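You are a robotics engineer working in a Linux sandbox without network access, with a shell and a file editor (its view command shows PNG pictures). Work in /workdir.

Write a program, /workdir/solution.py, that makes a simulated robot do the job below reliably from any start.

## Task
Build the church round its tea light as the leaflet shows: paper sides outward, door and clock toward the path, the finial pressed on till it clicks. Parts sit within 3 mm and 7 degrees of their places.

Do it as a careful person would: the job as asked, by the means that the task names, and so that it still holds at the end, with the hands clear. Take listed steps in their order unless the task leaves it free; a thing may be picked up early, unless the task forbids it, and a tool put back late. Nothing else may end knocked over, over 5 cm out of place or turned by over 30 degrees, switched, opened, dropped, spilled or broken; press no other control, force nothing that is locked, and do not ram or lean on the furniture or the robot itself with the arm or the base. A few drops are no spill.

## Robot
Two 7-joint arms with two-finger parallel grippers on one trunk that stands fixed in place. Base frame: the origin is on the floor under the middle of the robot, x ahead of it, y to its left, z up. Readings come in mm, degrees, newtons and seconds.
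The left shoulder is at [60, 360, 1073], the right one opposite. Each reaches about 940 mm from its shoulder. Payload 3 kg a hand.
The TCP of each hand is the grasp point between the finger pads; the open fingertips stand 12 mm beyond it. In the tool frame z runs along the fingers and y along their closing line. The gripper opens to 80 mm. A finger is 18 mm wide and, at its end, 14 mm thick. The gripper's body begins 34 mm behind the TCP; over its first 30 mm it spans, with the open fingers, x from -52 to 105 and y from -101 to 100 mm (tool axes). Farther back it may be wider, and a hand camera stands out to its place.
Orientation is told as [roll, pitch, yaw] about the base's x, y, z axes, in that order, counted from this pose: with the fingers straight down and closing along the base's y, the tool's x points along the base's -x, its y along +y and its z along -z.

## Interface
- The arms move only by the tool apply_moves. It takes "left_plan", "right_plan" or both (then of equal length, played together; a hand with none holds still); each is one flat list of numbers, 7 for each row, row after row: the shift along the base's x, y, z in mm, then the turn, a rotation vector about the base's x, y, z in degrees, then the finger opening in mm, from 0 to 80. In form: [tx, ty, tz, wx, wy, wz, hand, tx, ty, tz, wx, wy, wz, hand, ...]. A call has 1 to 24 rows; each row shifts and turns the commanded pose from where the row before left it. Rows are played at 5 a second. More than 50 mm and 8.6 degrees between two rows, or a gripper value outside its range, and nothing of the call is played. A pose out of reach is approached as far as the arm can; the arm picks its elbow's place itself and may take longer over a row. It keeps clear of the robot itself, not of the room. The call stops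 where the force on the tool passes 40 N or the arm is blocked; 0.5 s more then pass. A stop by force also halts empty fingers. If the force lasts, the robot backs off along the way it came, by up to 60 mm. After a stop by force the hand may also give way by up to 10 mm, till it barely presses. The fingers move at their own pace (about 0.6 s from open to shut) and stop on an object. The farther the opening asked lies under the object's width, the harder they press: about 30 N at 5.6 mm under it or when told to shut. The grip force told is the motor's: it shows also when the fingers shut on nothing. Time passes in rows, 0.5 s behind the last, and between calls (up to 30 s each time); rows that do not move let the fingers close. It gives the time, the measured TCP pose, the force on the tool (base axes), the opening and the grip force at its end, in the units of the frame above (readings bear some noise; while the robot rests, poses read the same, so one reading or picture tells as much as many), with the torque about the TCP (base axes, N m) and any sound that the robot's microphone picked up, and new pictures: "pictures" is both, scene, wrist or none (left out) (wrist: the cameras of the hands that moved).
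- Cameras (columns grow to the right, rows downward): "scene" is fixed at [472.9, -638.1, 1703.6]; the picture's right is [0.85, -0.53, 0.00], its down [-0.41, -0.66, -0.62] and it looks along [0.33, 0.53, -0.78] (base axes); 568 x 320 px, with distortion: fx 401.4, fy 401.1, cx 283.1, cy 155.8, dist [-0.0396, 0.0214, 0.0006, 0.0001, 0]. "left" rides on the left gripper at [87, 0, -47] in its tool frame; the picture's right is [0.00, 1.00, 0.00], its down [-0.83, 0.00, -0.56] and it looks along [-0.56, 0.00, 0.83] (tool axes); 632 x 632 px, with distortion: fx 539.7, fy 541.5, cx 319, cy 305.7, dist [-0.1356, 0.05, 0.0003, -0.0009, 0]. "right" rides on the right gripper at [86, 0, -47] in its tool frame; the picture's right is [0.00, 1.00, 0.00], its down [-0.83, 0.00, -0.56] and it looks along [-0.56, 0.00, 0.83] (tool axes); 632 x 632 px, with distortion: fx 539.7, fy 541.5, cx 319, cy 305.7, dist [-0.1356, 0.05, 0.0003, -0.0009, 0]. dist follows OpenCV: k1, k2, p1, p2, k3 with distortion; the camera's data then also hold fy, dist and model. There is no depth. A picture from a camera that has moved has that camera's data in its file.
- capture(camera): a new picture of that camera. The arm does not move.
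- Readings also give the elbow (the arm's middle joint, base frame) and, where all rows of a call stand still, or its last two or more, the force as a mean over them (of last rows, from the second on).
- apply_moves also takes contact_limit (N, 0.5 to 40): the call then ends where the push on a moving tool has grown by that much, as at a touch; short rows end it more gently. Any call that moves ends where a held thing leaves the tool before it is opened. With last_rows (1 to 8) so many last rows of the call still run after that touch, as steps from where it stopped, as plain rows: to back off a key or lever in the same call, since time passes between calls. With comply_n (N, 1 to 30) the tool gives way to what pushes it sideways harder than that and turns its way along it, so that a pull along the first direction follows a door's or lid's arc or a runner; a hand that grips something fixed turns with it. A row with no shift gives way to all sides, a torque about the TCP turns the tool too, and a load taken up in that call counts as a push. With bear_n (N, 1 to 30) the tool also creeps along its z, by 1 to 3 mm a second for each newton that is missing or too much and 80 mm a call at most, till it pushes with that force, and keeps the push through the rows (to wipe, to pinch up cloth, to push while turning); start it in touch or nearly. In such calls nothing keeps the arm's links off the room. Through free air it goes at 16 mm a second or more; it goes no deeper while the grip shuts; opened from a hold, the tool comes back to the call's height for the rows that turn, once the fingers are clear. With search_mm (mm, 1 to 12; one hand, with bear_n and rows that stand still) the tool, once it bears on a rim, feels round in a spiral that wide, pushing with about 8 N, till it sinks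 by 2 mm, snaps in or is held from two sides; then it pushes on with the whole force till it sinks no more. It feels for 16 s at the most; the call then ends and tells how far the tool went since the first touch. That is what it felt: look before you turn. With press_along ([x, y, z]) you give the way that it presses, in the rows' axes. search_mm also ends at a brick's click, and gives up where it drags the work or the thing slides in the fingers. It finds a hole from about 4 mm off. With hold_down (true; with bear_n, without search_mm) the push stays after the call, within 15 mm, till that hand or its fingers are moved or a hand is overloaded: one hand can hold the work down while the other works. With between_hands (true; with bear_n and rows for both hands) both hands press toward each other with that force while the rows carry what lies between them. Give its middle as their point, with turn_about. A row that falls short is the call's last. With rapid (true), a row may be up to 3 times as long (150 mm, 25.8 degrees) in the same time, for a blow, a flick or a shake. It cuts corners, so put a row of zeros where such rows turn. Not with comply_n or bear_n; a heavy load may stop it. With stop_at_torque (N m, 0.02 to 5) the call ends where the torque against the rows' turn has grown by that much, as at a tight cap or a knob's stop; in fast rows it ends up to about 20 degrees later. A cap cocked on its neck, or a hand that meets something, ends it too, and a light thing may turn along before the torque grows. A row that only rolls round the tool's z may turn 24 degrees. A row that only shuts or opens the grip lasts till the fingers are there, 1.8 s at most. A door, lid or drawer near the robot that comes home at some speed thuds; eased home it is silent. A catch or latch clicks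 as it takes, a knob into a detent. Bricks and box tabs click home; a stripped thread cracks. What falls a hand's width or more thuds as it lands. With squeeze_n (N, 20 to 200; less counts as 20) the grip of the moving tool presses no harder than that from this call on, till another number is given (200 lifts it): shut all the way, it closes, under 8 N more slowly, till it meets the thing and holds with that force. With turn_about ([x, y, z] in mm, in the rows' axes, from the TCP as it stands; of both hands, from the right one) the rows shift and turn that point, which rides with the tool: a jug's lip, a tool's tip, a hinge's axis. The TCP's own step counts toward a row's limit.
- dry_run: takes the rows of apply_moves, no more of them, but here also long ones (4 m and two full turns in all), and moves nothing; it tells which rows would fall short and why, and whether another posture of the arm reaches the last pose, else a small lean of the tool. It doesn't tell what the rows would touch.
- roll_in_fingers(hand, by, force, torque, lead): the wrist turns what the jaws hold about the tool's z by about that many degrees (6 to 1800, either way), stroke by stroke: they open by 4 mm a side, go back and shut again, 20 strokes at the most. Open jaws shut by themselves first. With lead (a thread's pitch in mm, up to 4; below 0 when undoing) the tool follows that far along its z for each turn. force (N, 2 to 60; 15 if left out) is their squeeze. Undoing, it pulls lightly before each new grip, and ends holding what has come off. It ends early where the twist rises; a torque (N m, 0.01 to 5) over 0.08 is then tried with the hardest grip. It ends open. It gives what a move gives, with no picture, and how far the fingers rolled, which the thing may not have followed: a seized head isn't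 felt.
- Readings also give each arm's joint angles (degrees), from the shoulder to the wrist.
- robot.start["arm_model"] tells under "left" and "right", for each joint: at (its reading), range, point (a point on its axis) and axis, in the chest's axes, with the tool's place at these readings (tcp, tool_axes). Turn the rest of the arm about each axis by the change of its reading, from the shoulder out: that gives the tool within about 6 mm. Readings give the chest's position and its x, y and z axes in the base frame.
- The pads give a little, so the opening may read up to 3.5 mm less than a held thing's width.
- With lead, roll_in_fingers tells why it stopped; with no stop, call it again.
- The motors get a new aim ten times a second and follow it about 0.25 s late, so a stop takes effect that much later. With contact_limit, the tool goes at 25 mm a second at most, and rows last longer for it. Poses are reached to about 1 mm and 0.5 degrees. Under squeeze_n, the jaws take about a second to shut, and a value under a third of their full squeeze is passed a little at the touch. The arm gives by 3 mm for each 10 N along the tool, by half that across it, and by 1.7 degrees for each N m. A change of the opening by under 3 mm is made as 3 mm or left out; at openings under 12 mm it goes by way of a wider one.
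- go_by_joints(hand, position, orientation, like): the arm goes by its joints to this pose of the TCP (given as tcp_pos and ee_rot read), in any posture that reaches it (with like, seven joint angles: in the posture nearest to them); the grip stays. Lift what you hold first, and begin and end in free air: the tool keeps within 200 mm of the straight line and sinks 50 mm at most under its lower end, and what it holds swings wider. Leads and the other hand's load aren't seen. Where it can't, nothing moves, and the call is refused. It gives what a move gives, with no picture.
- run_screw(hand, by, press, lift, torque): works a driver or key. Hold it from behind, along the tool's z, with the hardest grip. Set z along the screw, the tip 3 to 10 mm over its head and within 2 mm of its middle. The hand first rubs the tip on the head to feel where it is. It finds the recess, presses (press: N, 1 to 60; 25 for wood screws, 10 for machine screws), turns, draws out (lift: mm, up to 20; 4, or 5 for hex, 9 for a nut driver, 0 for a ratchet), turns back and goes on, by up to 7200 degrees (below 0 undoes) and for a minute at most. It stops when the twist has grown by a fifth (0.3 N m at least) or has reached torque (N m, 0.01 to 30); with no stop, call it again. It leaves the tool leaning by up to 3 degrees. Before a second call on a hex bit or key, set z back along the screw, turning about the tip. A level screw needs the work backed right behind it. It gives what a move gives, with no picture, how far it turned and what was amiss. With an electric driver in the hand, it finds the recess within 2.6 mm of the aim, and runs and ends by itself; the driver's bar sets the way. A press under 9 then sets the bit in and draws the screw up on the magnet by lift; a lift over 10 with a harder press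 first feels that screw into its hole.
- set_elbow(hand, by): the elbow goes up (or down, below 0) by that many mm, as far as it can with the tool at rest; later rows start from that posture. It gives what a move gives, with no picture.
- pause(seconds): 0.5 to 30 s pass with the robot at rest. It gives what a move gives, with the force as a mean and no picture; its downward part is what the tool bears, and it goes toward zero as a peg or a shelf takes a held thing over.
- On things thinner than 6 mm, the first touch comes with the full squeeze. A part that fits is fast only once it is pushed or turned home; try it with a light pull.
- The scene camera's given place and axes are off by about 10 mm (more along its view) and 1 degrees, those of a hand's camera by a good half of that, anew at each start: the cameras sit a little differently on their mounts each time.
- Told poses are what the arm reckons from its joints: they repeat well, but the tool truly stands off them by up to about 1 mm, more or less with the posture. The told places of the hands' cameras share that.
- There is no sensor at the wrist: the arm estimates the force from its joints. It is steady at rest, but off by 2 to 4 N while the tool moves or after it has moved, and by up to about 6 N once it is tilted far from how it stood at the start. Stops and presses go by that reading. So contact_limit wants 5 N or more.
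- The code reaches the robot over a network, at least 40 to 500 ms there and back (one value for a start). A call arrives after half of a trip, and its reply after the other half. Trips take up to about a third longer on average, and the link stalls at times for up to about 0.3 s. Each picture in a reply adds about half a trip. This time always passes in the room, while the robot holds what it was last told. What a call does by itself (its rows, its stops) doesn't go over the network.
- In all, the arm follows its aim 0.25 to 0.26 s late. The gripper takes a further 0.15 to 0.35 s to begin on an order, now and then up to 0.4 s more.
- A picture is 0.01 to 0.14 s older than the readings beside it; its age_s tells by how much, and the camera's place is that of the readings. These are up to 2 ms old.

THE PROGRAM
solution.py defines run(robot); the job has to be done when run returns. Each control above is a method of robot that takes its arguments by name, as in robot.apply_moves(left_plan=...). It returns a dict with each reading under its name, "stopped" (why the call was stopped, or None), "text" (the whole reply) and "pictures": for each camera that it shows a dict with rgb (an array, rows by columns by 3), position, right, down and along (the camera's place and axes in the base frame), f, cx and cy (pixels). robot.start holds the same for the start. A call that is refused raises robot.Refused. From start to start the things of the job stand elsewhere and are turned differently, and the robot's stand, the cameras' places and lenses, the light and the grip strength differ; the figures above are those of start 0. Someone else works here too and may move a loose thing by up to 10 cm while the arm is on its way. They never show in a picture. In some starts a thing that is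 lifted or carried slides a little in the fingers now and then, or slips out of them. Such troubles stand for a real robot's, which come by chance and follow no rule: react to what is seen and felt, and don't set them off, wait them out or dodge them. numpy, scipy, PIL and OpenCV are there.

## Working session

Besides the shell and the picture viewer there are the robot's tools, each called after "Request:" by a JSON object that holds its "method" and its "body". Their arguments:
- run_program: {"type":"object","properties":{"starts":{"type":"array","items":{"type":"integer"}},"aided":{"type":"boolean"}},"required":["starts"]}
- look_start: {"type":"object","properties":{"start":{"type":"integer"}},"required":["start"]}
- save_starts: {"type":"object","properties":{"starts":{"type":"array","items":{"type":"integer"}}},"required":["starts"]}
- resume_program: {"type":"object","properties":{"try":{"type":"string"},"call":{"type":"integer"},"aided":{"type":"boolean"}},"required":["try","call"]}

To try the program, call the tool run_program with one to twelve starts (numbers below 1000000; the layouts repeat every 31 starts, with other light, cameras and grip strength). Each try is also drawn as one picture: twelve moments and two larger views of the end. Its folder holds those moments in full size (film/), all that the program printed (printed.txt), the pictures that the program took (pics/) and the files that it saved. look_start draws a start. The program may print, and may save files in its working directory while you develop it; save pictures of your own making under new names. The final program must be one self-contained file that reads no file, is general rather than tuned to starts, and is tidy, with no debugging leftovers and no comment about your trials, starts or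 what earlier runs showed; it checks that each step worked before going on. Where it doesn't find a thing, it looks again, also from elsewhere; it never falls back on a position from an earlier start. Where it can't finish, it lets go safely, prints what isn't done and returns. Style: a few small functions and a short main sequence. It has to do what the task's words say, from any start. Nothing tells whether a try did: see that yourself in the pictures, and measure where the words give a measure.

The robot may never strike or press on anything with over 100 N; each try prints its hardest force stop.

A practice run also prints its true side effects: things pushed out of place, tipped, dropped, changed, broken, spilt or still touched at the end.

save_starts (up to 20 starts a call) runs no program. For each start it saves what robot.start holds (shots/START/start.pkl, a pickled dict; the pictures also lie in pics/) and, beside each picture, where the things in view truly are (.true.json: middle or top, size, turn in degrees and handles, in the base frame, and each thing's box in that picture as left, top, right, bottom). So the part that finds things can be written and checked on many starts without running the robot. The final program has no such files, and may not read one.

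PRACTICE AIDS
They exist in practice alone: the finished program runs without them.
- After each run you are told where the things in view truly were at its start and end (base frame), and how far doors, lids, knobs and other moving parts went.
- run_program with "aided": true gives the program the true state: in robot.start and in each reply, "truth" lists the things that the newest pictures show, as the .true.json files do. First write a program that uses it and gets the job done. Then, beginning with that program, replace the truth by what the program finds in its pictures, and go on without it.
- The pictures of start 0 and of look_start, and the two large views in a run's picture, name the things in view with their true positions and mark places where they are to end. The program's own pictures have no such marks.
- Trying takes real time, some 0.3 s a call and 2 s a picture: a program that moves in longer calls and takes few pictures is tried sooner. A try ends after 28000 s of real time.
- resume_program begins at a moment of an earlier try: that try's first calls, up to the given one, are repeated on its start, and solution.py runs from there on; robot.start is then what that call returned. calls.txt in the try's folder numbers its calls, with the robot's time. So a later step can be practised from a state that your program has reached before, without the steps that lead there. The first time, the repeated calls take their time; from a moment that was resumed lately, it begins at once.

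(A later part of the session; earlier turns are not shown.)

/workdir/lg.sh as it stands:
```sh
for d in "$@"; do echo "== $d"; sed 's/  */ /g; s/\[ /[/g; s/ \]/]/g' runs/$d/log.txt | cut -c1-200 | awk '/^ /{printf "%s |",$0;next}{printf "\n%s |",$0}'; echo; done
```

```bash
cd /workdir && ls && wc -l src/*.py && sh lg.sh 016_start62 016_start63 | head -150
```

```text
build.py
c1.py
c2.py
d1.py
d2.py
d3.py
d4.py
d5.py
d6.py
d7.py
data.py
dev.py
f1.py
full.py
kin0.py
lg.sh
lib0.py
mont.py
my
nv.py
old_job.py
pics
runs
shots
solution.py
src
start0
sv.py
t1.py
t2.py
t3.py
t4.py
t5.py
t6.py
t7.py
t8.py
tab.py
x_aid.py
x_log.py
x_survey.py
x_sv2.py
x_tree.py
  180 src/p1_geom.py
   77 src/p2_kit.py
  218 src/p3_view.py
  106 src/p4_find.py
  179 src/p5_arm.py
  115 src/p6_plan.py
  278 src/p7_bench.py
  161 src/p8_carry.py
   44 src/p9_main.py
 1358 total
== 016_start62

mount left [0.8 -1.8 11.4 -0.6 -0.1 0.3 -2.9 4.4 -4.7 -0.1] 0.74 |
mount right [1.1 2.2 4.5 0.3 0.3 0.1 -0.4 -1.3 0.7 -0.] 0.58 |
tea light r 0.0 tilt 0  | 9 refit 0.93 0.82 [0.75 0.08]  | grip 36.5 [-0.5 -0.2 0.5 0.1 -0.1 0.1] | 12 refit 0.98 0.05 [0.18 0.03]  | down [0.3 -0.4 0.6] 4.6 False | 13 place 0.8 [0.96 0.45]  |
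first window wall l 2.6 tilt 30  | 14 refit 0.95 0.56 [1.96 0.25]  | grip 5.4 [-0.2 -0.2 0. -0.1 0. 0.1] | 17 refit 0.92 0.78 [1.25 0.12]  | down [-0.3 -0.1 -0.1] 4.5 False | 18 place 0.88 [0.44 0.14]  |
second window wall r 1.8 tilt 30  | 19 refit 0.91 0.54 [4.28 0.04]  | grip 5.4 [0.6 -0.1 0.3 -0.3 0.1 -0.1] | 22 refit 0.93 0.57 [1.28 0.1]  | down [-0.7 -0.4 58.4] 2.1 True | down [-0.8 0.1 58.] 2.7 True | down [-0.8 0.4 57.7] 1.7 True | down [-0.8 0.6 57.6] 0.6 True | 23 place 0.31 [1.02 1.66]  |
blue window gable l 0.0 tilt 0  | 24 refit 0.95 0.61 [3.16 0.79]  | grip 5.4 [-0.3 -0.2 0.5 -0.1 -0.1 0.1] | SLID hover 26 [-1.5 0.7 2.5] tilt 1 0 t 281 | 27 refit 0.32 -0.0 [4.21 0.54]  | down [1.3 -0.3 60.9] 3.1 True | down [1.2 0. 60.8] 2.3 True | down [1.6 -0.1 60.8] 2.3 True | down [1.1 0. 60.8] 1.7 True | HEARD thud call 147 | 28 place 0.28 [0.4 0.78]  |
red door gable l 0.0 tilt 0  | 29 refit 0.97 0.71 [2.69 0.74]  | grip 5.4 [-0.4 0.2 0.2 -0.1 -0.1 -0.2] | 32 refit 0.33 0.35 [4.46 0.58]  | down [-0.4 0.6 60.2] 3.2 True | down [-0. 0.3 60.3] 2.9 True | down [-0. 0.6 60.2] 2.8 True | down [0.1 0.5 60.6] 2.5 True | 33 place 0.23 [0.1 0.59]  |
roof r 0.0 tilt 0  | 34 refit 0.22 -0.07 [1.31 1.29]  |
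TROUBLE roof: it is not where it was |
roof r 0.0 tilt 0  | 35 refit 0.78 0.8 [0.54 0.13]  | grip 33.8 [0.2 -0.1 0.7 -0.1 0.1 -0.2] | 38 refit 0.34 0.01 [5.45 0.5]  | down [0.9 0.5 9.1] 3.7 True | down [0.2 1.9 1.3] 6.1 False | 39 place 0.19 [0.6 0.39]  |
clock block r 0.0 tilt 0  | 40 refit 0.97 0.84 [11.1 8.44]  | grip 33.4 [0.2 0.2 0.3 0.1 -0.2 -0.1] | 43 refit 0.28 -0.53 [3.94 1.16]  |
TROUBLE clock block: the church is not where it was |
Not done: clock block, belfry, spire, finial, first tree, second tree (cannot go on). |
cpu 67 |
== 016_start63

mount left [4.2 -0. -7.9 -0. -0.1 -0.2 -10. -4.4 -3.9 -0.1] 0.27 |
mount right [4.5 -5.5 1. 0.3 0.8 0.1 -0.5 -0.5 -0.2 0.1] 0.56 |
tea light r 0.0 tilt 0  | 9 refit 0.89 0.87 [1.29 1.]  | grip 36.6 [0.6 0.1 0.2 0.1 0. -0.1] | HEARD thud call 55 |
TROUBLE tea light: the tea light slipped out of the fingers | 11 seek 0.31 [0.29] tea light | 11 seek 0.37 [0.14] tea light | 11 seek 0.37 [0.29] tea light | 11 seek 0.5 [0.36] tea light | 11 seek 0.4 [0.32] tea light | 11 seek 0.34 [0.31] tea light | 11 seek 0.58 [0.55] tea light |
TROUBLE tea light: it is out of reach |
TROUBLE tea light: it is out of reach |
TROUBLE tea light: it is out of reach |
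TROUBLE tea light: it is out of reach |
TROUBLE tea light: it is out of reach |
Not done: tea light, first window wall, second window wall, blue window gable, red door gable, roof, clock block, belfry, spire, finial, first tree, second tree (the tea light would not go in). |
cpu 66 |
```

```bash
cd /workdir && cat src/p1_geom.py src/p2_kit.py
```

```text
import collections
import functools

import cv2
import numpy as np
from scipy.ndimage import gaussian_filter1d
from scipy.optimize import least_squares
from scipy.spatial import ConvexHull
from scipy.spatial.transform import Rotation

# ---------------------------------------------------------------- poses (4 x 4, mm)


def pose(at=(0, 0, 0), roll=0, pitch=0, yaw=0):
    T = np.eye(4)
    T[:3, :3] = Rotation.from_euler("xyz", [roll, pitch, yaw], degrees=True).as_matrix()
    T[:3, 3] = at
    return T


def inv(T):
    return np.linalg.inv(T)


def carry(T, points):
    return np.asarray(points, float) @ T[:3, :3].T + T[:3, 3]


def twist(step):
    """The pose of a shift (mm) and a rotation vector (degrees)."""
    T = pose(step[:3])
    T[:3, :3] = Rotation.from_rotvec(step[3:], degrees=True).as_matrix()
    return T


def untwist(T):
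    return np.r_[T[:3, 3], Rotation.from_matrix(T[:3, :3]).as_rotvec(degrees=True)]


def gap(A, B):
    """Distance and angle between two poses."""
    step = untwist(inv(A) @ B)
    return np.linalg.norm(step[:3]), np.linalg.norm(step[3:])


def heading(T):
    return np.degrees(np.arctan2(T[1, 0], T[0, 0]))


def lean(T):
    return np.degrees(np.arccos(np.clip(T[2, 2], -1, 1)))


def unit(v):
    return v / np.maximum(np.linalg.norm(v, axis=-1, keepdims=True), 1e-9)


def first(row):
    return row[0]


# ---------------------------------------------------------------- shapes


class Solid:
    """A convex solid: its planes, and its edges with the normals of the faces that meet there."""

    def __init__(self, points, paint=None):
        hull = ConvexHull(np.asarray(points, float))
        self.paint = paint
        self.corners = hull.points[hull.vertices]
        self.triangles = hull.points[hull.simplices]
        self.normals = hull.equations[:, :3]
        self.planes = np.unique(hull.equations.round(5) + 0.0, axis=0)
        self.middle = (self.corners.min(0) + self.corners.max(0)) / 2
        self.radius = np.linalg.norm(self.corners - self.middle, axis=1).max()
        self.edges = [(*hull.points[np.delete(hull.simplices[i], k)], self.normals[i], self.normals[j])
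                      for i, row in enumerate(hull.neighbors) for k, j in enumerate(row)
                      if i < j and self.normals[i] @ self.normals[j] < 0.99999]

    def distance(self, points):
        return (points @ self.planes[:, :3].T + self.planes[:, 3]).max(1)

    def hides(self, eye, points, margin=-0.15):
        """Which sight lines from the eye to the points pass through the solid."""
        rays = points - eye
        near = np.linalg.norm(np.cross(unit(rays), self.middle - eye), axis=1) < self.radius + abs(margin) * 2
        start = self.planes[:, :3] @ eye + self.planes[:, 3] - margin
        rate = rays[near] @ self.planes[:, :3].T
        cross = -start / np.where(abs(rate) < 1e-9, 1e-9, rate)
        enter = np.where(rate < -1e-9, cross, 0).max(1, initial=0)
        leave = np.where(rate > -1e-9, cross, 1).min(1, initial=1)
        near[near] = enter < leave
        return near


@functools.lru_cache(None)
def skin(solid, step):
    """Points spread over a solid's faces."""
    points = []
    for corners in solid.triangles:
        count = int(np.linalg.norm(corners - np.roll(corners, 1, 0), axis=1).max() / step * 1.5) + 1
        shares = [(i, j, count - i - j) for i in range(count + 1) for j in range(count + 1 - i)]
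        points.append(np.array(shares) @ corners / count)
    points = np.vstack([solid.corners] + points)
    return points[np.unique(np.floor(points / step + 0.5), axis=0, return_index=True)[1]]


def skins(solids, step):
    return np.vstack([skin(solid, step) for solid in solids])


class Shape:
    """Solids and flat outlines, with points spread along all their edges. Marks are solids that repaint the skin."""

    def __init__(self, solids, outlines=(), marks=(), step=2.0):
        self.solids, self.outlines, self.marks, self.step, self.paint = solids, outlines, marks, step, solids[0].paint
        self.corners = np.vstack([s.corners for s in solids])
        self.middle = (self.corners.min(0) + self.corners.max(0)) / 2
        edges = [e for s in solids for e in s.edges]
        edges += [(a, b, n, n) for line, n in outlines for a, b in zip(line, np.roll(line, -1, 0))]
        rows = []
        for a, b, left, right in edges:
            count = max(1, int(np.linalg.norm(b - a) / step))
            rows += [(a + (b - a) * (i + 0.5) / count, unit(b - a), left, right) for i in range(count)]
        self.points, self.along, self.left, self.right = np.array(rows, float).transpose(1, 0, 2)
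        bend = (self.left * self.right).sum(1)
        self.sharp = (bend < 0.85) | (bend > 0.99999)

    def dots(self):
        """Points on the skin, by paint."""
        points = skins(self.solids, 1.5 * self.step)
        paints = np.array([s.paint for s in self.solids for _ in skin(s, 1.5 * self.step)], object)
        for mark in self.marks:
            paints[mark.distance(points) < 0] = mark.paint
        return {paint: points[paints == paint] for paint in dict.fromkeys(paints) if paint}

    def bearing(self, placed):
        """This shape joined with the bare solids of shapes placed in its frame."""
        solids = [Solid(carry(T, solid.corners)) for shape, T in placed for solid in shape.solids]
        return Shape(self.solids + solids, self.outlines, self.marks, self.step) if solids else self

    def hides(self, eye, points, margin=-0.15):
        return np.any([s.hides(eye, points, margin) for s in self.solids], axis=0)

    def distance(self, points):
        return np.min([s.distance(points) for s in self.solids], axis=0)

    def showing(self, eye):
        """Indices of the edge points that an eye, given in the shape's frame, can see."""
        sight = unit(eye - self.points)
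        left, right = (self.left * sight).sum(1), (self.right * sight).sum(1)
        index = np.flatnonzero((left * right < 0) | (self.sharp & (np.minimum(left, right) > 0.1)))
        return index[~self.hides(eye, self.points[index])]


def square(x, y, z, at=(0, 0)):
    return [(at[0] + i * x, at[1] + j * y, z) for i, j in ((-1, -1), (1, -1), (1, 1), (-1, 1))]


def circle(radius, z, at=(0, 0), count=24):
    angles = np.arange(count) * 2 * np.pi / count
    return [(at[0] + radius * np.cos(a), at[1] + radius * np.sin(a), z) for a in angles]


def box(x, y, z, paint=None):
    return Solid([(i, j, k) for i in x for j in y for k in z], paint)


def turned(profile, paint=None):
    return Solid([p for radius, z in profile for p in circle(radius, z)], paint)


def slab(outline, y, paint=None):
    return Solid([(x, j, z) for x, z in outline for j in y], paint)


def dial(radius, z):
    return [(x, z + y) for x, y, _ in circle(radius, 0)]
# ---------------------------------------------------------------- the kit and the hand, in their own frames
# A part's origin is the middle of its underside; its front (paper, clock, path) faces -y.

UP = np.array([0.0, 0.0, 1.0])
DOWN = pose(pitch=180)
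SLOTS = (-63, -21, 21, 63)
STUB = -24.7
PAPER = (-4, -2.9)
GABLE = [(-44, 0), (44, 0), (44, 74), (0, 118), (-44, 74)]


def chamfered(x, y, z, cut, paint):
    x, y = sorted(x), sorted(y)
    top = [(i, j, z[1]) for i in (x[0] + cut, x[1] - cut) for j in (y[0] + cut, y[1] - cut)]
    return Solid([(i, j, k) for i in x for j in y for k in (z[0], z[1] - cut)] + top, paint)


def peg(z, y=0):
    return chamfered((-6, 6), (y - 6, y + 6), (z, z + 8), 1.5, "wood")


def base_shape():
    inner, groove, outer, across = (-9, -3.35), (-3.35, 3.35), (3.35, 9), (-9, 9)
    bars = ((groove, groove), (inner, inner), (outer, (-9, 3.35)), (across, outer))
    posts = [chamfered(i * (48 + np.array(x)), j * (52 + np.array(y)), (20, 82.2), 1.2, "white")
             for i in (-1, 1) for j in (-1, 1) for x, y in bars]
    holes = [circle(19.7, 20, count=40), circle(11.55, 20, (-98, -30)), circle(11.55, 20, (98, -30))]
    return Shape([box((-120, 120), (-75, 75), (0.4, 20), "white")] + posts, [(np.array(h), UP) for h in holes],
                 [Solid([(x, y, z + i) for x, y, z in hole for i in (-1, 1)], "wood") for hole in holes], 4)


def roof_shape():
    halves = [slab([(0, 60), (i * 59.9, 0), (i * 53.7, 0), (0, 53.7)], (-66, 66), "green") for i in (-1, 1)]
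    stub = [slab([(0, 59.9), (i * 17, 43), (i * 17, 83), (0, 83)], (STUB - 17, STUB + 17), "white") for i in (-1, 1)]
    return Shape(halves + stub + [peg(83, STUB)], step=2.5)


def block_shape(height, paint, marks=()):
    return Shape([box((-17, 17), (-17, 17), (0, height), paint), peg(height)], marks=marks, step=1.5)


def wall_shape(outline, marks):
    return Shape([slab(outline, (-3, 3), "wood")], marks=[slab(outline, PAPER, "paper")] + marks)


BASE = base_shape()
ROOF = roof_shape()
HOLDER = Shape([box((-58, 58), (-82.5, 82.5), (0, 18), "wood")], step=3)
WALL = wall_shape([(-48, 0), (48, 0), (48, 66), (-48, 66)], [box((x - 7, x + 7), PAPER, (17, 47), "gold") for x in (-24, 0, 24)])
DOOR_GABLE = wall_shape(GABLE, [box((-13, 13), PAPER, (0, 47), "red")])
BLUE_GABLE = wall_shape(GABLE, [slab(dial(16, 59), PAPER, "blue")])
CLOCK = block_shape(30, "red", [slab(dial(10, 15.5), (-18, -16), "dial")])
BELFRY = block_shape(40, "white")
SPIRE = Shape([Solid(square(17, 17, 0) + square(17, 17, 16.6) + square(5, 5, 55), "green"),
               turned([(2.5, 55), (2.5, 61.5), (1, 63)], "wood")], step=1.5)
FINIAL = Shape([turned([(7, 0), (7, 11)], "gold"),
                turned([(7, 11), (9.5, 14.2), (9.5, 21.7), (2.2, 30)], "gold")], step=1)
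TEA_LIGHT = Shape([turned([(19, 0), (19, 18)], "white"), turned([(2.5, 18), (4.5, 24), (0.7, 36)], "gold")], step=1.5)
TREE = Shape([turned([(12, 16), (17.5, 26), (17, 42), (2, 95)], "bristle"), turned([(10.9, 0), (10.9, 16)], "wood")])
LEAFLET = Shape([Solid([(x, y, z) for x in (-210, 210) for y, z in ((0, 5.5), (150, 265.5), (152, 264), (2, 4))],
                       "white")], step=8)


@functools.lru_cache(None)
def hand_shape(opening, whole=True):
    """The fingers at an opening and, if whole, the gripper's body, its camera and the wrist."""
    solids = []
    for side in (-1, 1):
        def level(half, near, far, z):
            return [(x, side * (opening / 2 + y), z) for x in (-half, half) for y in (near, far)]
        solids += [Solid(level(9, 0, 14, 12) + level(9, 0, 15, -6.5)),
                   Solid(level(10, 6, 16, -6.5) + level(11, 12, 28, -25) + level(11, 12, 28, -34))]
    if whole:
        solids += [Solid(square(20, 101, -34) + square(31, 104, -100) + square(31, 95, -150)),
                   box((-52, -26), (-19, 19), (-84, -44)),
                   slab([(71, -62), (91, -45), (108, -64), (92, -83), (25, -104), (25, -90)], (-18, 18))]
    return Shape(solids, step=5)
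```

```bash
cd /workdir && cat src/p3_view.py src/p4_find.py
```

```text
# ---------------------------------------------------------------- pictures and edge fitting

NUDGES = [twist(0.1 * axis) for axis in np.eye(6)]
PAINTS = {"white": ((-0.04, 0.05), (-0.1, 0.05), (0.9, 9)),
          "paper": ((-0.01, 0.07), (-0.16, -0.02), (0.5, 9)),
          "dial": ((-0.02, 0.22), (-0.28, 0.02), (0.3, 9)),
          "wood": ((0.08, 0.25), (-0.36, -0.17), (0.2, 9)),
          "gold": ((0.08, 0.3), (-1.3, -0.42), (0.1, 9)),
          "red": ((0.45, 1.3), (-0.15, 0.15), (-0.1, 9)),
          "green": ((-0.55, -0.28), (-0.25, -0.08), (0.1, 9)),
          "blue": ((-0.6, -0.1), (0.2, 0.9), (-0.2, 9)),
          "bristle": ((-0.05, 0.07), (-0.1, 0.03), (0.35, 1.25))}


def disc(radius):
    return cv2.getStructuringElement(cv2.MORPH_ELLIPSE, (2 * radius + 1,) * 2)


class View:
    """One picture. Its camera stands at told @ mount, where mount is the camera's measured error."""

    def __init__(self, picture, mount=None):
        self.told = pose(picture["position"])
        axes = np.column_stack([picture[k] for k in ("right", "down", "along")])
        self.told[:3, :3] = Rotation.from_matrix(axes).as_matrix()
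        self.mount = np.eye(4) if mount is None else mount
        self.focal = np.array([picture["f"], picture.get("fy", picture["f"])], float)
        self.centre = np.array([picture["cx"], picture["cy"]], float)
        self.dist = np.array(picture.get("dist", np.zeros(5)), float)
        self.rgb = np.asarray(picture["rgb"], np.uint8)
        self.size = np.array(self.rgb.shape[1::-1])
        self.blinds = []
        self.grains, self.tints = {}, {}

    @property
    def camera(self):
        return self.told @ self.mount

    def lens(self, points):
        x, y = (points[:, :2] / np.maximum(points[:, 2:], 1)).T.clip(-1.3, 1.3)
        k1, k2, p1, p2, k3 = self.dist
        r = x * x + y * y
        scale = 1 + r * (k1 + r * (k2 + r * k3))
        bent = [x * scale + 2 * p1 * x * y + p2 * (r + 2 * x * x), y * scale + p1 * (r + 2 * y * y) + 2 * p2 * x * y]
        return np.column_stack(bent) * self.focal + self.centre

    def project(self, points):
        return self.lens(carry(inv(self.camera), points))

    def inside(self, pixels, border=3):
        return ((pixels >= border) & (pixels <= self.size - 1 - border)).all(1)

    def rays(self, pixels):
        plain = (np.asarray(pixels, float).reshape(-1, 1, 2) - self.centre) / self.focal
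        plain = cv2.undistortPoints(plain, np.eye(3), self.dist)[:, 0]
        return np.column_stack([plain, np.ones(len(plain))]) @ self.camera[:3, :3].T

    def ground(self, pixels, z):
        """Where the sight lines of pixels meet the level z."""
        eye, rays = self.camera[:3, 3], self.rays(pixels)
        return eye + rays * ((z - eye[2]) / np.minimum(rays[:, 2:], -1e-3))

    def free(self, points, others=()):
        """Which points lie in the picture with neither the hand nor one of the other things before them."""
        clear = self.inside(self.project(points))
        for shape, T in [(s, self.told @ H) for s, H in self.blinds] + list(others):
            back = inv(T)
            clear[clear] = ~shape.hides(carry(back, self.camera[:3, 3]), carry(back, points[clear]),
                                        getattr(shape, "margin", -0.15))
        return clear

    def edges(self, shape, T, others=()):
        """The visible edge points of a shape: index, pixel and the edge's normal in the picture."""
        index = shape.showing(carry(inv(T), self.camera[:3, 3]))
        index = index[self.free(carry(T, shape.points[index]), others)]
        pixels = self.project(carry(T, shape.points[index]))
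        along = self.project(carry(T, shape.points[index] + 0.2 * shape.along[index])) - pixels
        return index, pixels, unit(along)[:, ::-1] * [1, -1]

    def cover(self, placed):
        """The pixels that placed shapes take up."""
        mask = np.zeros(self.rgb.shape[:2], np.uint8)
        for shape, T in placed:
            for solid in shape.solids:
                corners = carry(inv(self.camera) @ T, solid.corners)
                if corners[:, 2].min() > 1:
                    cv2.fillConvexPoly(mask, cv2.convexHull(np.rint(self.lens(corners)).astype(np.int32)), 1)
        return mask

    def vacant(self, others):
        """The pixels well clear of the hand and the other things."""
        taken = self.cover([(s, self.told @ H) for s, H in self.blinds] + list(others))
        return cv2.dilate(taken, np.ones((7, 7), np.uint8)) == 0

    def colours(self):
        """Per pixel, the logarithms of redness, blueness and brightness against the dark counter."""
        image = cv2.GaussianBlur(self.rgb.astype(np.float32), (0, 0), 1) + 8
        level = image.mean(2)
        image = np.log(image / np.median(image[level <= np.percentile(level, 40)], axis=0))
        return np.dstack([image[..., 0] - image[..., 1], image[..., 2] - image[..., 1], image.max(2)])

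    def tint(self, paint):
        """Per pixel, how well it matches a paint, from 0 to 1."""
        if paint not in self.tints:
            low, high = np.array(PAINTS[paint], np.float32).T
            miss = np.maximum(low - self.colours, self.colours - high).clip(0) / np.float32([0.04, 0.05, 0.2])
            match = np.exp(-np.square(miss).sum(2))
            if paint == "bristle":
                level = self.colours[..., 2]
                rough = cv2.medianBlur(abs(level - cv2.GaussianBlur(level, (0, 0), 2.5)), 5)
                match *= np.clip(cv2.GaussianBlur(rough, (0, 0), 3) / 0.016 - 0.4, 0, 1)
                match = cv2.morphologyEx(cv2.medianBlur(match, 5), cv2.MORPH_OPEN, disc(6))
            self.tints[paint] = match
        return self.tints[paint]

    def grain(self, blur):
        """Per pixel, the direction of the colour steps near it as a doubled-angle vector of length 0 to 1."""
        if blur not in self.grains:
            image = cv2.GaussianBlur(np.sqrt(self.rgb.astype(np.float32) + 20) * 24, (0, 0), 1.0)
            x, y = (cv2.Sobel(image, -1, *axis, scale=1 / 8) for axis in ((1, 0), (0, 1)))
            tensor = np.dstack([(x * x - y * y).sum(2), (2 * x * y).sum(2), (x * x + y * y).sum(2)])
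            tensor = cv2.GaussianBlur(tensor[..., :2] / (tensor[..., 2:] + 20), (0, 0), blur)
            self.grains[blur] = tensor * max(1, blur / 1.5)
        return self.grains[blur]

    def steps(self, pixels, normals, reach):
        """The three strongest colour steps across each edge point: offsets in pixels, and strengths."""
        offsets = np.arange(-reach - 2.5, reach + 2.6, 0.5)
        image, profile = self.rgb.astype(np.float32), 0
        for side in (-1.2, 0, 1.2):
            middle = pixels + side * normals[:, ::-1] * [1, -1]
            where = (middle[:, None] + offsets[:, None] * normals[:, None]).astype(np.float32)
            profile = profile + cv2.remap(image, where, None, cv2.INTER_LINEAR, borderMode=cv2.BORDER_REPLICATE) / 3
        slope = np.linalg.norm(gaussian_filter1d(profile, 1.3, axis=1, order=1), axis=2) * 2
        before, here, after = slope[:, 3:-5], slope[:, 4:-4], slope[:, 5:-3]
        peaks = np.where((here > before) & (here >= after), here, 0)
        where = offsets[4:-4] + 0.25 * (before - after) / np.minimum(before - 2 * here + after, -1e-6)
        best = np.argsort(-peaks, axis=1)[:, :3]
        return np.take_along_axis(where, best, 1), np.take_along_axis(peaks, best, 1)


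def pixel_slopes(view, points, frame):
    """How the pixels of points move per unit of each axis of a twist about the frame."""
    pixels, local = view.project(points), carry(inv(frame), points)
    return np.array([view.project(carry(frame @ nudge, local)) - pixels for nudge in NUDGES]) / 0.1


def match_edges(view, shape, T, frame, reach, others):
    """Per visible edge point: how a twist moves it across its edge, its miss in pixels, and a weight."""
    index, pixels, normals = view.edges(shape, T, others)
    if len(index) < 4:
        return np.zeros((0, 6)), np.zeros(0), np.zeros(0)
    offsets, strengths = view.steps(pixels, normals, reach)
    trust = np.clip((strengths - 2.5) / 10, 0, 1) * (strengths / (strengths[:, :1] + 1e-6)) ** 0.5
    weights = trust / (1 + (offsets / (0.4 * reach)) ** 2) ** 2
    best = weights.argmax(1)[:, None]
    slopes = (pixel_slopes(view, carry(T, shape.points[index]), frame) * normals).sum(2).T
    return slopes, np.take_along_axis(offsets, best, 1)[:, 0], np.take_along_axis(weights, best, 1)[:, 0]


def fit(views, shape, T, pivot, slack, others=(), reaches=(6, 4, 3, 2, 2)):
    """Slide a shape's edges onto the pictures. Slack is how far it may stray, per axis of the pivot, a frame
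    that rides on the shape. Gives the pose and the share of the visible edge that was found there."""
    stiffness, strayed = 1 / np.square(np.array(slack, float)), np.zeros(6)
    for reach in reaches:
        matches = [match_edges(view, shape, T, T @ pivot, reach, others) for view in views]
        slopes, misses, weights = (np.concatenate(part) for part in zip(*matches))
        if len(misses) < 8:
            return T, 0.0
        robust = weights
        for _ in range(4):
            weighted = slopes.T * robust
            step = np.linalg.solve(weighted @ slopes + np.diag(stiffness), weighted @ misses - stiffness * strayed)
            robust = weights / (1 + ((misses - slopes @ step) / (0.3 * reach)) ** 2)
        T, strayed = T @ pivot @ twist(step) @ inv(pivot), strayed + step
    return T, float(np.mean((weights > 0.03) & (abs(misses - slopes @ step) < 1.2)))


def grid(spans, step):
    """All twists within the half widths given per axis; step is one number or one per axis."""
    axes = [np.linspace(-half, half, 2 * int(np.ceil(half / size)) + 1)
            for half, size in zip(spans, np.broadcast_to(step, 6))]
    return np.stack(np.meshgrid(*axes), -1).reshape(-1, 6)


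def search(views, shape, guesses, pivot, twists, blur=2.0, others=(), keep=3, paint=False):
    """The poses, among the guesses moved by the small twists, that lie best along the pictures' edges
    and, if asked, on the shape's paint."""
    def sample(view, image, points, T):
        shifts = np.tensordot(twists, pixel_slopes(view, points, T @ pivot), 1)
        where = np.rint(view.project(points) + shifts).astype(int).clip(0, view.size - 1)
        return image[where[..., 1], where[..., 0]]

    found, dots = [], shape.dots[shape.paint]
    for T in guesses:
        total, count = np.zeros(len(twists)), 0
        for view in views:
            index, _, normals = view.edges(shape, T, others)
            some = np.unique(np.linspace(0, len(index) - 1, min(len(index), 160)).astype(int))
            grain, (x, y) = sample(view, view.grain(blur), carry(T, shape.points[index[some]]), T), normals[some].T
            total += grain[..., 0] @ (x * x - y * y) + grain[..., 1] @ (2 * x * y)
            count += len(some)
            if paint:
                total += len(some) * sample(view, view.tint(shape.paint), carry(T, dots[::len(dots) // 60 + 1]), T).mean(1)
        for _ in range(keep if len(guesses) < 4 else 1):
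            best = total.argmax()
            found.append((total[best] / (count + 10), T @ pivot @ twist(twists[best]) @ inv(pivot)))
            total[np.linalg.norm(twists - twists[best], axis=1) < 3] = -1e3
    return [T for _, T in sorted(found, key=first, reverse=True)[:keep]]


def level_pivot(shape, T):
    """A frame in the middle of a shape that is level when the shape stands at T."""
    pivot = pose(shape.middle)
    if lean(T) > 20:
        pivot[:3, :3] = T[:3, :3].T
    return pivot
# ---------------------------------------------------------------- finding things

CELL = 4.0


def patch(shape, rest):
    """The middle and the half sides of the low part of a shape that lies in a rest."""
    corners = carry(rest, shape.corners)
    corners = corners[corners[:, 2] < 70]
    return (corners.min(0) + corners.max(0)) / 2, np.ptp(corners[:, :2], axis=0).clip(18, None) / 2


def spots(views, shape, rest, centre, radius, others, count):
    """The places near centre, a point on the table, where a patch of the shape's paint and size stands out."""
    middle, half = patch(shape, rest)
    ticks = np.arange(-radius, radius + 1, CELL)
    cells = np.stack(np.meshgrid(ticks, ticks, [min(middle[2], 30)]), -1)[:, :, 0] + centre
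    tint, seen = np.zeros((2, len(ticks), len(ticks)))
    for view in views:
        pixels = view.project(cells.reshape(-1, 3)).reshape(*tint.shape, 2).astype(np.float32)
        pixels[np.linalg.norm(cells - view.camera[:3, 3], axis=2) > 750] = -9
        vacant = view.vacant(others).astype(np.float32)
        tint += cv2.remap(view.tint(shape.paint) * vacant, pixels, None, cv2.INTER_LINEAR)
        seen += cv2.remap(vacant, pixels, None, cv2.INTER_LINEAR)
    tint = cv2.morphologyEx(((tint + 0.1) / (seen + 0.25)).astype(np.float32), cv2.MORPH_CLOSE, np.ones((5, 5)))
    score = 0
    reach = int(np.hypot(*half) / CELL) + 7
    plane = np.stack(np.meshgrid(*[np.arange(-reach, reach + 1) * CELL] * 2), -1)
    for yaw in np.arange(0, 180, 600 / half.max() if half.max() > 30 else 180):
        out = (abs(plane @ pose(yaw=yaw)[:2, :2]) - half).max(2)
        inside, ring = out < -1, (out > 7) & (out < 24)
        score = np.maximum(score, cv2.filter2D(tint, -1, inside / inside.sum() - ring / ring.sum()))
    found = []
    while len(found) < count and score.max() > 0.1:
        found.append(cells[np.unravel_index(score.argmax(), score.shape)] * [1, 1, 0] + centre * UP)
        score[np.linalg.norm((cells - found[-1])[..., :2], axis=2) < 1.3 * half.max() + 12] = 0
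    return found


def best_views(views, point, others, count=3):
    """The views that show a point best: near, unhidden and well inside the picture."""
    def merit(view):
        margin = (view.size / 2 - abs(view.project(point[None])[0] - view.size / 2)).min()
        return min(margin, 90) * (0.2 + view.free(point[None], others)[0]) / np.linalg.norm(view.camera[:3, 3] - point)
    return sorted((view for view in views if merit(view) > 0), key=lambda view: -merit(view))[:count]


def likeness(views, shape, T, others):
    """How well the paints show on a shape standing at T, less how much its paint shows round it;
    and the share of it that the best view has in sight."""
    matches, halo, sight = collections.defaultdict(list), [], 0
    for view in views:
        shown = []
        for paint, dots in shape.dots.items():
            dots = carry(T, dots[~shape.hides(carry(inv(T), view.camera[:3, 3]), dots)])
            free = view.free(dots, others)
            x, y = np.rint(view.project(dots[free])).astype(int).T
            matches[paint] += view.tint(paint)[y, x].tolist()
            shown += free.tolist()
        away, sight = cv2.distanceTransform(1 - view.cover([(shape, T)]), cv2.DIST_L2, 3), max(sight, np.mean(shown))
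        halo += view.tint(shape.paint)[(away > 4) & (away < 12) & view.vacant(others)].tolist()
    weights = {paint: len(match) ** 0.25 for paint, match in matches.items() if len(match) > 5}
    inside = sum(weight * np.mean(matches[paint]) for paint, weight in weights.items()) / (sum(weights.values()) + 0.1)
    return inside - sum(halo) / (len(halo) + 20), sight


def painted(views, shape, T, others):
    """How well its last mark shows on the front of a shape standing at T; below 0 if no picture shows that place."""
    match, paint = [], shape.marks[-1].paint
    for view in views:
        eye = carry(inv(T), view.camera[:3, 3])
        dots = carry(T, shape.dots[paint][unit(eye - shape.dots[paint])[:, 1] < -0.22])
        x, y = np.rint(view.project(dots[view.free(dots, others)])).astype(int).T
        match += view.tint(paint)[y, x].tolist()
    return np.mean(match) if len(match) > 0.3 * len(shape.dots[paint]) else -1


def locate(views, shape, guesses, others, spans, slack=(3, 3, 0.3, 0.01, 0.01, 3)):
    """The best pose within spans (per axis of a level frame) of the guesses, and its merit, from 0 to about 1."""
    pivot, coarse = level_pivot(shape, guesses[0]), max(1, max(spans[:3]) / 8)
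    degree = np.degrees(1.5 * coarse / np.linalg.norm(shape.corners[:, :2] - shape.middle[:2], axis=1).max())
    twists = grid(spans, (coarse, coarse, 2 * coarse, degree, degree, degree))
    found = []
    for T in search(views, shape, guesses, pivot, twists, 1 + coarse, others, 6 if shape is FINIAL else 4, True):
        T, share = fit(views, shape, T, pivot, slack, others)
        paint, sight = likeness(views, shape, T, others)
        found.append(((share + paint) / 2 * min(1, sight / (0.1 if shape is LEAFLET else 0.4)), T))
    return max(found, key=first)


def find(views, shape, rests, turns, centre, radius, others, count, enough=0.72, rise=0):
    """Poses of a shape lying in one of its rests near centre, with their merits, the best first."""
    found = []
    for spot in spots(views, shape, rests[0], centre, radius, others, count):
        if found and max(map(first, found)) > enough:
            break
        near = best_views(views, spot + patch(shape, rests[0])[0] * UP, others)
        for rest in rests if near else ():
            size, whole = np.ptp(shape.corners, axis=0).max(), 360 if lean(rest) > 20 else 360 / turns
            step = 0 if whole < 20 else 30 if size < 70 else 15
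            middle = pose(-patch(shape, rest)[0] * [1, 1, 0]) @ rest
            guesses = [pose(spot, yaw=yaw) @ middle for yaw in np.arange(0, whole, step or 360)]
            span = np.clip(size / 2.5, 10, 24)
            found.append(locate(near, shape, guesses, others, (span, span, rise, 0, 0, step / 2),
                                (3, 3, 0.3 + rise / 4, 0.01, 0.01, 3)))
    return sorted(found, key=first, reverse=True)
```

```bash
cd /workdir && cat src/p5_arm.py src/p6_plan.py
```

```text
# ---------------------------------------------------------------- arms

BALL = unit(np.array([p for p in np.ndindex(5, 5, 5) if 0 in p or 4 in p]) - 2.0)


class Trouble(Exception):
    """A step did not go as planned."""


class Lost(Trouble):
    """A thing is not where it was thought to be, and has to be looked for."""

    def __init__(self, thing, why):
        super().__init__(why)
        thing.T = None


class Chain:
    """An arm's kinematics, for many postures at once."""

    def __init__(self, model, chest):
        self.zero = np.array(model["at"], float)
        self.points = carry(chest, model["point"])
        self.axes = unit(np.array(model["axis"], float)) @ chest[:3, :3].T
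        self.home = pose(carry(chest, model["tcp"]))
        self.home[:3, :3] = chest[:3, :3] @ Rotation.from_matrix(np.array(model["tool_axes"]).T).as_matrix()
        low, high = np.array(model["range"], float).T
        self.low = np.maximum(low + 5, [-160, -70, -65, 33, -115, -20, -360])
        self.high = np.minimum(high - 5, [160, 85, 65, 165, 115, 170, 360])

    def forward(self, joints):
        """Tool poses, and the points and axes of the joints."""
        turn, shift, points, axes = np.eye(3)[None], np.zeros((len(joints), 3)), [], []
        for angle, point, axis in zip((joints - self.zero).T, self.points, self.axes):
            points.append(turn @ point + shift)
            axes.append(turn @ axis + 0 * shift)
            turn = turn @ Rotation.from_rotvec(np.outer(angle, axis), degrees=True).as_matrix()
            shift = points[-1] - turn @ point
        tools = np.tile(np.eye(4), (len(joints), 1, 1))
        tools[:, :3, :3], tools[:, :3, 3] = turn, shift
        return tools @ self.home, np.stack(points, 1), np.stack(axes, 1)

    def follow(self, targets, joints, rounds=16):
        """Postures for the targets, reached from the given ones, and which of them got there."""
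        joints, reached, busy = np.array(joints, float), np.zeros(len(targets), bool), np.arange(len(targets))
        for _ in range(rounds):
            now, wanted = joints[busy], targets[busy]
            tools, points, axes = self.forward(now)
            turn = Rotation.from_matrix(wanted[:, :3, :3] @ tools[:, :3, :3].transpose(0, 2, 1))
            error = np.hstack([wanted[:, :3, 3] - tools[:, :3, 3], 3 * turn.as_rotvec(degrees=True)])
            reached[busy] = np.linalg.norm(error, axis=1) < 0.5
            slopes = np.concatenate([np.radians(np.cross(axes, tools[:, None, :3, 3] - points)), 3 * axes], 2)
            ease = np.tile([1, 1, 0.15, 1, 0.6, 1, 1], (len(now), 1))
            for _ in range(2):
                eased = slopes * ease[..., None]
                step = (eased @ np.linalg.solve(slopes.transpose(0, 2, 1) @ eased + 0.1 * np.eye(6),
                                                error[..., None]))[..., 0]
                ease[((now >= self.high) & (step > 0)) | ((now <= self.low) & (step < 0))] = 1e-4
            step *= np.minimum(1, 25 / (abs(step).max(1, keepdims=True) + 1e-9))
            joints[busy] = np.where(reached[busy, None], now, np.clip(now + step, self.low, self.high))
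            busy = busy[~reached[busy]]
            if not len(busy):
                break
        return joints, reached

    def strain(self, joints):
        """How awkward postures are: near their limits, stretched or twisted."""
        room = np.minimum(joints - self.low, self.high - joints)
        return (np.clip(1 - room / 20, 0, 1) ** 2).sum(1) * 2 + (joints[:, 2] / 50) ** 2 + (joints[:, 4] / 90) ** 2

    def outline(self, joints):
        """Tool poses, and points on balls that stand for the forearm and the wrist."""
        tools, points, axes = self.forward(joints)
        wrist, down = points[:, 5], tools[:, :3, 2]
        along = axes[:, 4] * np.sign(self.axes[4] @ (self.points[5] - self.points[3]))
        aside = unit(np.cross(points[:, 6] - wrist, down))
        balls = [(wrist - back * along + out * aside, radius) for back, out, radius in
                 ((0, 0, 55), (0, 80, 50), (70, 85, 42), (140, 70, 45), (210, 20, 58), (290, 0, 60), (370, 0, 60))]
        balls += [(tools[:, :3, 3] - back * down, 46) for back in (150, 190, 230)]
        return tools, np.concatenate([centre[:, None] + radius * BALL for centre, radius in balls], 1)

    def solve(self, targets, barred=None):
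        """The easiest posture for each target and its strain, which is infinite where there is none."""
        reach = targets[:, :3, 3] - 200 * targets[:, :3, 2] - self.points[0]
        swing = np.degrees(np.arctan2(reach[:, 1], reach[:, 0])) * np.sign(self.axes[0, 2])
        seeds = np.array([[-0.6 * elbow, 20, elbow, 90, 0, 70, wrist] for elbow in (0, -40, 40)
                          for wrist in (-160, -45, 70)])[:, None] + np.outer(swing, np.eye(7)[0])
        joints, reached = self.follow(np.tile(targets, (len(seeds), 1, 1)), seeds.reshape(-1, 7), 20)
        if barred and reached.any():
            reached[reached] = ~barred(joints[reached])
        strain = np.where(reached, self.strain(joints), np.inf).reshape(len(seeds), -1)
        return joints.reshape(seeds.shape)[strain.argmin(0), np.arange(len(targets))], strain.min(0)


class Arm:
    """One arm with its gripper and camera. Its load, if any, stands at tool @ hold.
    Moves count from aim, the commanded pose, which is learnt anew from the readings after a stop."""

    def __init__(self, robot, name):
        self.robot, self.name, self.side = robot, name, 1 if name == "left" else -1
        chest = pose(robot.start["chest position"])
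        chest[:3, :3] = Rotation.from_matrix(np.array(robot.start["chest axes"]).T).as_matrix()
        self.chain = Chain(robot.start["arm_model"][name], chest)
        self.mount, self.calibrated, self.parked, self.load, self.hold = np.eye(4), False, False, None, None
        self.aim, self.doubt, self.clicks = None, np.inf, 0
        self.read(robot.start)
        self.grip = min(80.0, self.opening)

    def read(self, reply):
        self.reply = reply
        self.tool = pose(reply[f"{self.name}_tcp_pos"], *reply[f"{self.name}_ee_rot"]) @ DOWN
        self.joints = np.array(reply[f"{self.name}_joint angles"], float)
        self.opening = float(reply[f"{self.name}_opening"])
        self.force = np.array(reply[f"{self.name}_contact_force"], float)
        self.clicks += any(sound in str(reply.get("heard")) for sound in ("snap", "click"))
        if reply["stopped"] or "out of reach" in reply["text"] or self.doubt == np.inf:
            self.aim, self.doubt = self.tool.copy(), 1.0
        elif abs(self.force[2]) < 8:
            self.aim = self.aim @ twist(untwist(inv(self.aim) @ self.tool) * self.doubt / (1 + self.doubt))
            self.doubt = self.doubt / (1 + self.doubt) + 0.02

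    def play(self, rows, **options):
        plan = [float(value) for row in rows for value in (*row, self.grip)]
        self.read(self.robot.apply_moves(**{f"{self.name}_plan": plan}, **options))
        return not self.reply["stopped"]

    def move(self, T, pace, **options):
        """Go straight to a pose at pace mm a row; False if the move was stopped."""
        turn = Rotation.from_matrix(T[:3, :3] @ self.aim[:3, :3].T).as_rotvec(degrees=True)
        way = np.r_[T[:3, 3] - self.aim[:3, 3], turn]
        count = 1 + int(max(np.linalg.norm(way[:3]) / pace, np.linalg.norm(turn) / min(7, pace / 2)))
        for done in range(0, count, 24):
            rows = min(24, count - done)
            self.aim[:3, 3] += way[:3] * rows / count
            self.aim[:3, :3] = twist(way * rows / count)[:3, :3] @ self.aim[:3, :3]
            if not self.play([way / count] * rows, **options):
                return False
        return True

    def check(self):
        if self.load and self.opening < 1.5:
            raise Trouble(f"the {self.load.name} slipped out of the fingers")
        if self.reply["stopped"]:
            raise Trouble(f"the {self.name} arm was stopped: {self.reply['stopped']}")

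    def go(self, T, pace=15.0, **options):
        if max(gap(self.aim, T)) > 0.1:
            self.move(T, pace, **options)
            self.check()

    def swing(self, joints):
        """Go by the joints into a posture; False if the robot refuses."""
        if abs(joints - self.joints).max() < 1:
            return True
        tool = self.chain.forward(joints[None])[0][0]
        angles = Rotation.from_matrix((tool @ DOWN)[:3, :3]).as_euler("xyz", degrees=True)
        try:
            reply = self.robot.go_by_joints(hand=self.name, position=tool[:3, 3].tolist(),
                                            orientation=angles.tolist(), like=joints.tolist())
        except self.robot.Refused as refusal:
            print("  refused", self.joints.round(), joints.round(), str(refusal)[:60])
            return False
        self.aim, self.doubt = tool, 0.02
        self.read(reply)
        self.check()
        return True

        self.grip = float(np.clip(opening, 0, 80))
        self.play([np.zeros(6)])

    def look(self):
        self.play([np.zeros(6)] * 2, pictures="wrist")
        picture = self.reply["pictures"].get(self.name) or self.robot.capture(camera=self.name)["pictures"][self.name]
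        view = View(picture, self.mount)
        view.blinds = [(hand_shape(round(self.opening), False), inv(view.told) @ self.tool)]
        if self.load:
            view.blinds.append((self.load.shape, inv(view.told) @ self.tool @ self.hold))
        return view
# ---------------------------------------------------------------- planning


def spread(poses, points):
    return points @ poses[:, :3, :3].transpose(0, 2, 1) + poses[:, None, :3, 3]


def raised(T, height):
    return pose((0, 0, height)) @ T


class Room:
    """The heights of what stands on the table, on a 1 mm grid. What is clear of it is clear from above, too."""

    def __init__(self, table, placed):
        solids = [(solid, T) for shape, T in placed for solid in shape.solids]
        corners = np.vstack([carry(T, solid.corners) for solid, T in solids] + [np.zeros(3)])[:, :2]
        self.origin = np.floor(corners.min(0)) - 40
        heights = np.full((np.ceil(corners.max(0)) + 40 - self.origin).astype(int), table, np.float32)
        for solid, T in solids:
            cells = carry(T, solid.corners)[:, :2] - self.origin
            (x0, y0), (x1, y1) = cells.min(0).astype(int), cells.max(0).astype(int) + 2
            a, b, c, d = (solid.planes @ inv(T)).T
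            x, y = np.meshgrid(np.arange(x0, x1) + self.origin[0], np.arange(y0, y1) + self.origin[1], indexing="ij")
            z = (0.3 - a * x[..., None] - b * y[..., None] - d) / np.where(abs(c) < 1e-6, 1e-6, c)
            top, bottom = z[..., c > -1e-6].min(2), z[..., c <= -1e-6].max(2)
            heights[x0:x1, y0:y1] = np.maximum(heights[x0:x1, y0:y1], np.where(top >= bottom, top, table))
        self.table, self.maps = table, {0: heights}

    def hits(self, points, margin):
        """Per row of points, whether one of them comes closer to something than the margin."""
        if margin not in self.maps:
            self.maps[margin] = cv2.dilate(self.maps[0], disc(margin)) + 0.7 * margin
        heights = self.maps[margin]
        cells = np.rint(points[..., :2] - self.origin).astype(int).clip(0, np.array(heights.shape) - 1)
        return (points[..., 2] < heights[cells[..., 0], cells[..., 1]]).any(-1)

    def crowding(self, tools, opening):
        """How tight the hand stands at each tool pose: 0 with room to spare, infinite where it would touch."""
        solids = hand_shape(round(opening)).solids
        fingers, body = spread(tools, skins(solids[:4], 3)), spread(tools, skins(solids[4:], 7))
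        tight = self.hits(fingers, 3) + 1.0 * self.hits(body, 7) + self.hits(body, 15)
        tight += body[..., 2].min(1) < self.table + 24
        return np.where(self.hits(fingers, 1) | self.hits(body, 4), np.inf, 0.7 * tight)

    def blocks(self, arm, joints, margin):
        """In which postures the arm, its hand or its load come closer to something than the margin."""
        tools, links = arm.chain.outline(joints)
        points = skins(hand_shape(round(arm.opening)).solids, 10)
        if arm.load:
            points = np.vstack([points, carry(arm.hold, skins(arm.load.shape.solids, 8))])
        return self.hits(spread(tools, points), margin) | self.hits(links, 15 if margin > 8 else 8)


def rate(arm, room, tools, opening, rise):
    """Per tool pose, the cost of coming down to it from the height rise, and the posture at that height."""
    cost, postures = np.full(len(tools), np.inf), np.zeros((len(tools), 7))
    stretch = np.linalg.norm(tools[:, :3, 3] - 200 * tools[:, :3, 2] - arm.chain.points[0], axis=1)
    index = np.flatnonzero((abs(tools[:, 2, 1]) < 0.15) & (stretch < 830) & (arm.side * tools[:, 1, 3] > -260))
    cost[index] = room.crowding(tools[index], opening)
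    index = np.flatnonzero(cost < np.inf)
    if len(index):
        high, strain = arm.chain.solve(raised(tools[index], rise), lambda q: room.hits(arm.chain.outline(q)[1], 15))
        low, reached = arm.chain.follow(tools[index], high)
        reached &= ~room.hits(arm.chain.outline(low)[1], 15)
        cost[index] += np.where(reached, (strain + arm.chain.strain(low)) / 2, np.inf)
        postures[index] = high
    return cost, postures


def grasp_options(arm, room, thing, T, spare, rise):
    """For each grip on a thing that stands at T: the least cost, the tool pose and the posture above it."""
    tools = T @ thing.turns @ np.array([grip.pose for grip in thing.grips])[:, None]
    cost, postures = rate(arm, room, tools.reshape(-1, 4, 4), thing.grips[0].width + 2 * spare, rise)
    best = cost.reshape(len(tools), -1).argmin(1) + np.arange(len(tools)) * len(thing.turns)
    return cost[best], tools.reshape(-1, 4, 4)[best], postures[best]


def clearing(arm, room, joints):
    """The lowest tool pose and posture straight above a posture in which the arm stands clear."""
    tools = np.array([raised(arm.chain.forward(joints[None])[0][0], height) for height in range(0, 200, 10)])
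    postures, reached = arm.chain.follow(tools, np.tile(joints, (len(tools), 1)))
    clear = reached & ~room.blocks(arm, postures, 12)
    best = clear.argmax() if clear.any() else max(0, reached.sum() - 1)
    return tools[best], postures[best]


def route(arm, room, goal, skip):
    """Postures that lead the arm from where it stands to the goal posture, clear of the room.
    The shortest skip ways are passed over."""
    def line(a, b):
        return np.linspace(a, b, int(abs(b - a).max() / 1.5) + 8)

    def leaves(a, b, margin):
        blocked = room.blocks(arm, line(a, b), margin)
        return not blocked[blocked.argmin():].any()

    def lifts(joints):
        tool = arm.chain.forward(joints[None])[0][0]
        inward = unit((arm.chain.points[0] - tool[:3, 3]) * [1, 1, 0])
        ways = ((0, 0), (50, 0), (110, 0), (20, 70), (70, 70), (180, 30), (160, 150), (280, 100), (330, 250))
        targets = np.array([pose(up * UP + back * inward) @ tool for up, back in ways])
        postures = arm.chain.follow(targets, np.tile(joints, (len(ways), 1)))[0]
        return [(up + back, q) for (up, back), q in zip(ways, postures)
                if up == 0 or (q[3] > min(40, joints[3]) and leaves(joints, q, 3) and leaves(joints, q, 8))]

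    ends = lifts(goal)
    pairs = sorted(((g + h, a, b) for g, a in lifts(arm.joints) for h, b in ends), key=first)[skip:]
    for margin in (30, 12):
        for _, a, b in pairs:
            way = line(a, b)
            heights = arm.chain.forward(way)[0][:, 2, 3]
            if heights.min() > min(heights[0], heights[-1]) - 40 and not room.blocks(arm, way, margin).any():
                return list(np.linspace(a, b, int(abs(b - a)[:6].max() / 50) + 2)) + [goal]
    raise Trouble("no free way for the arm")
```

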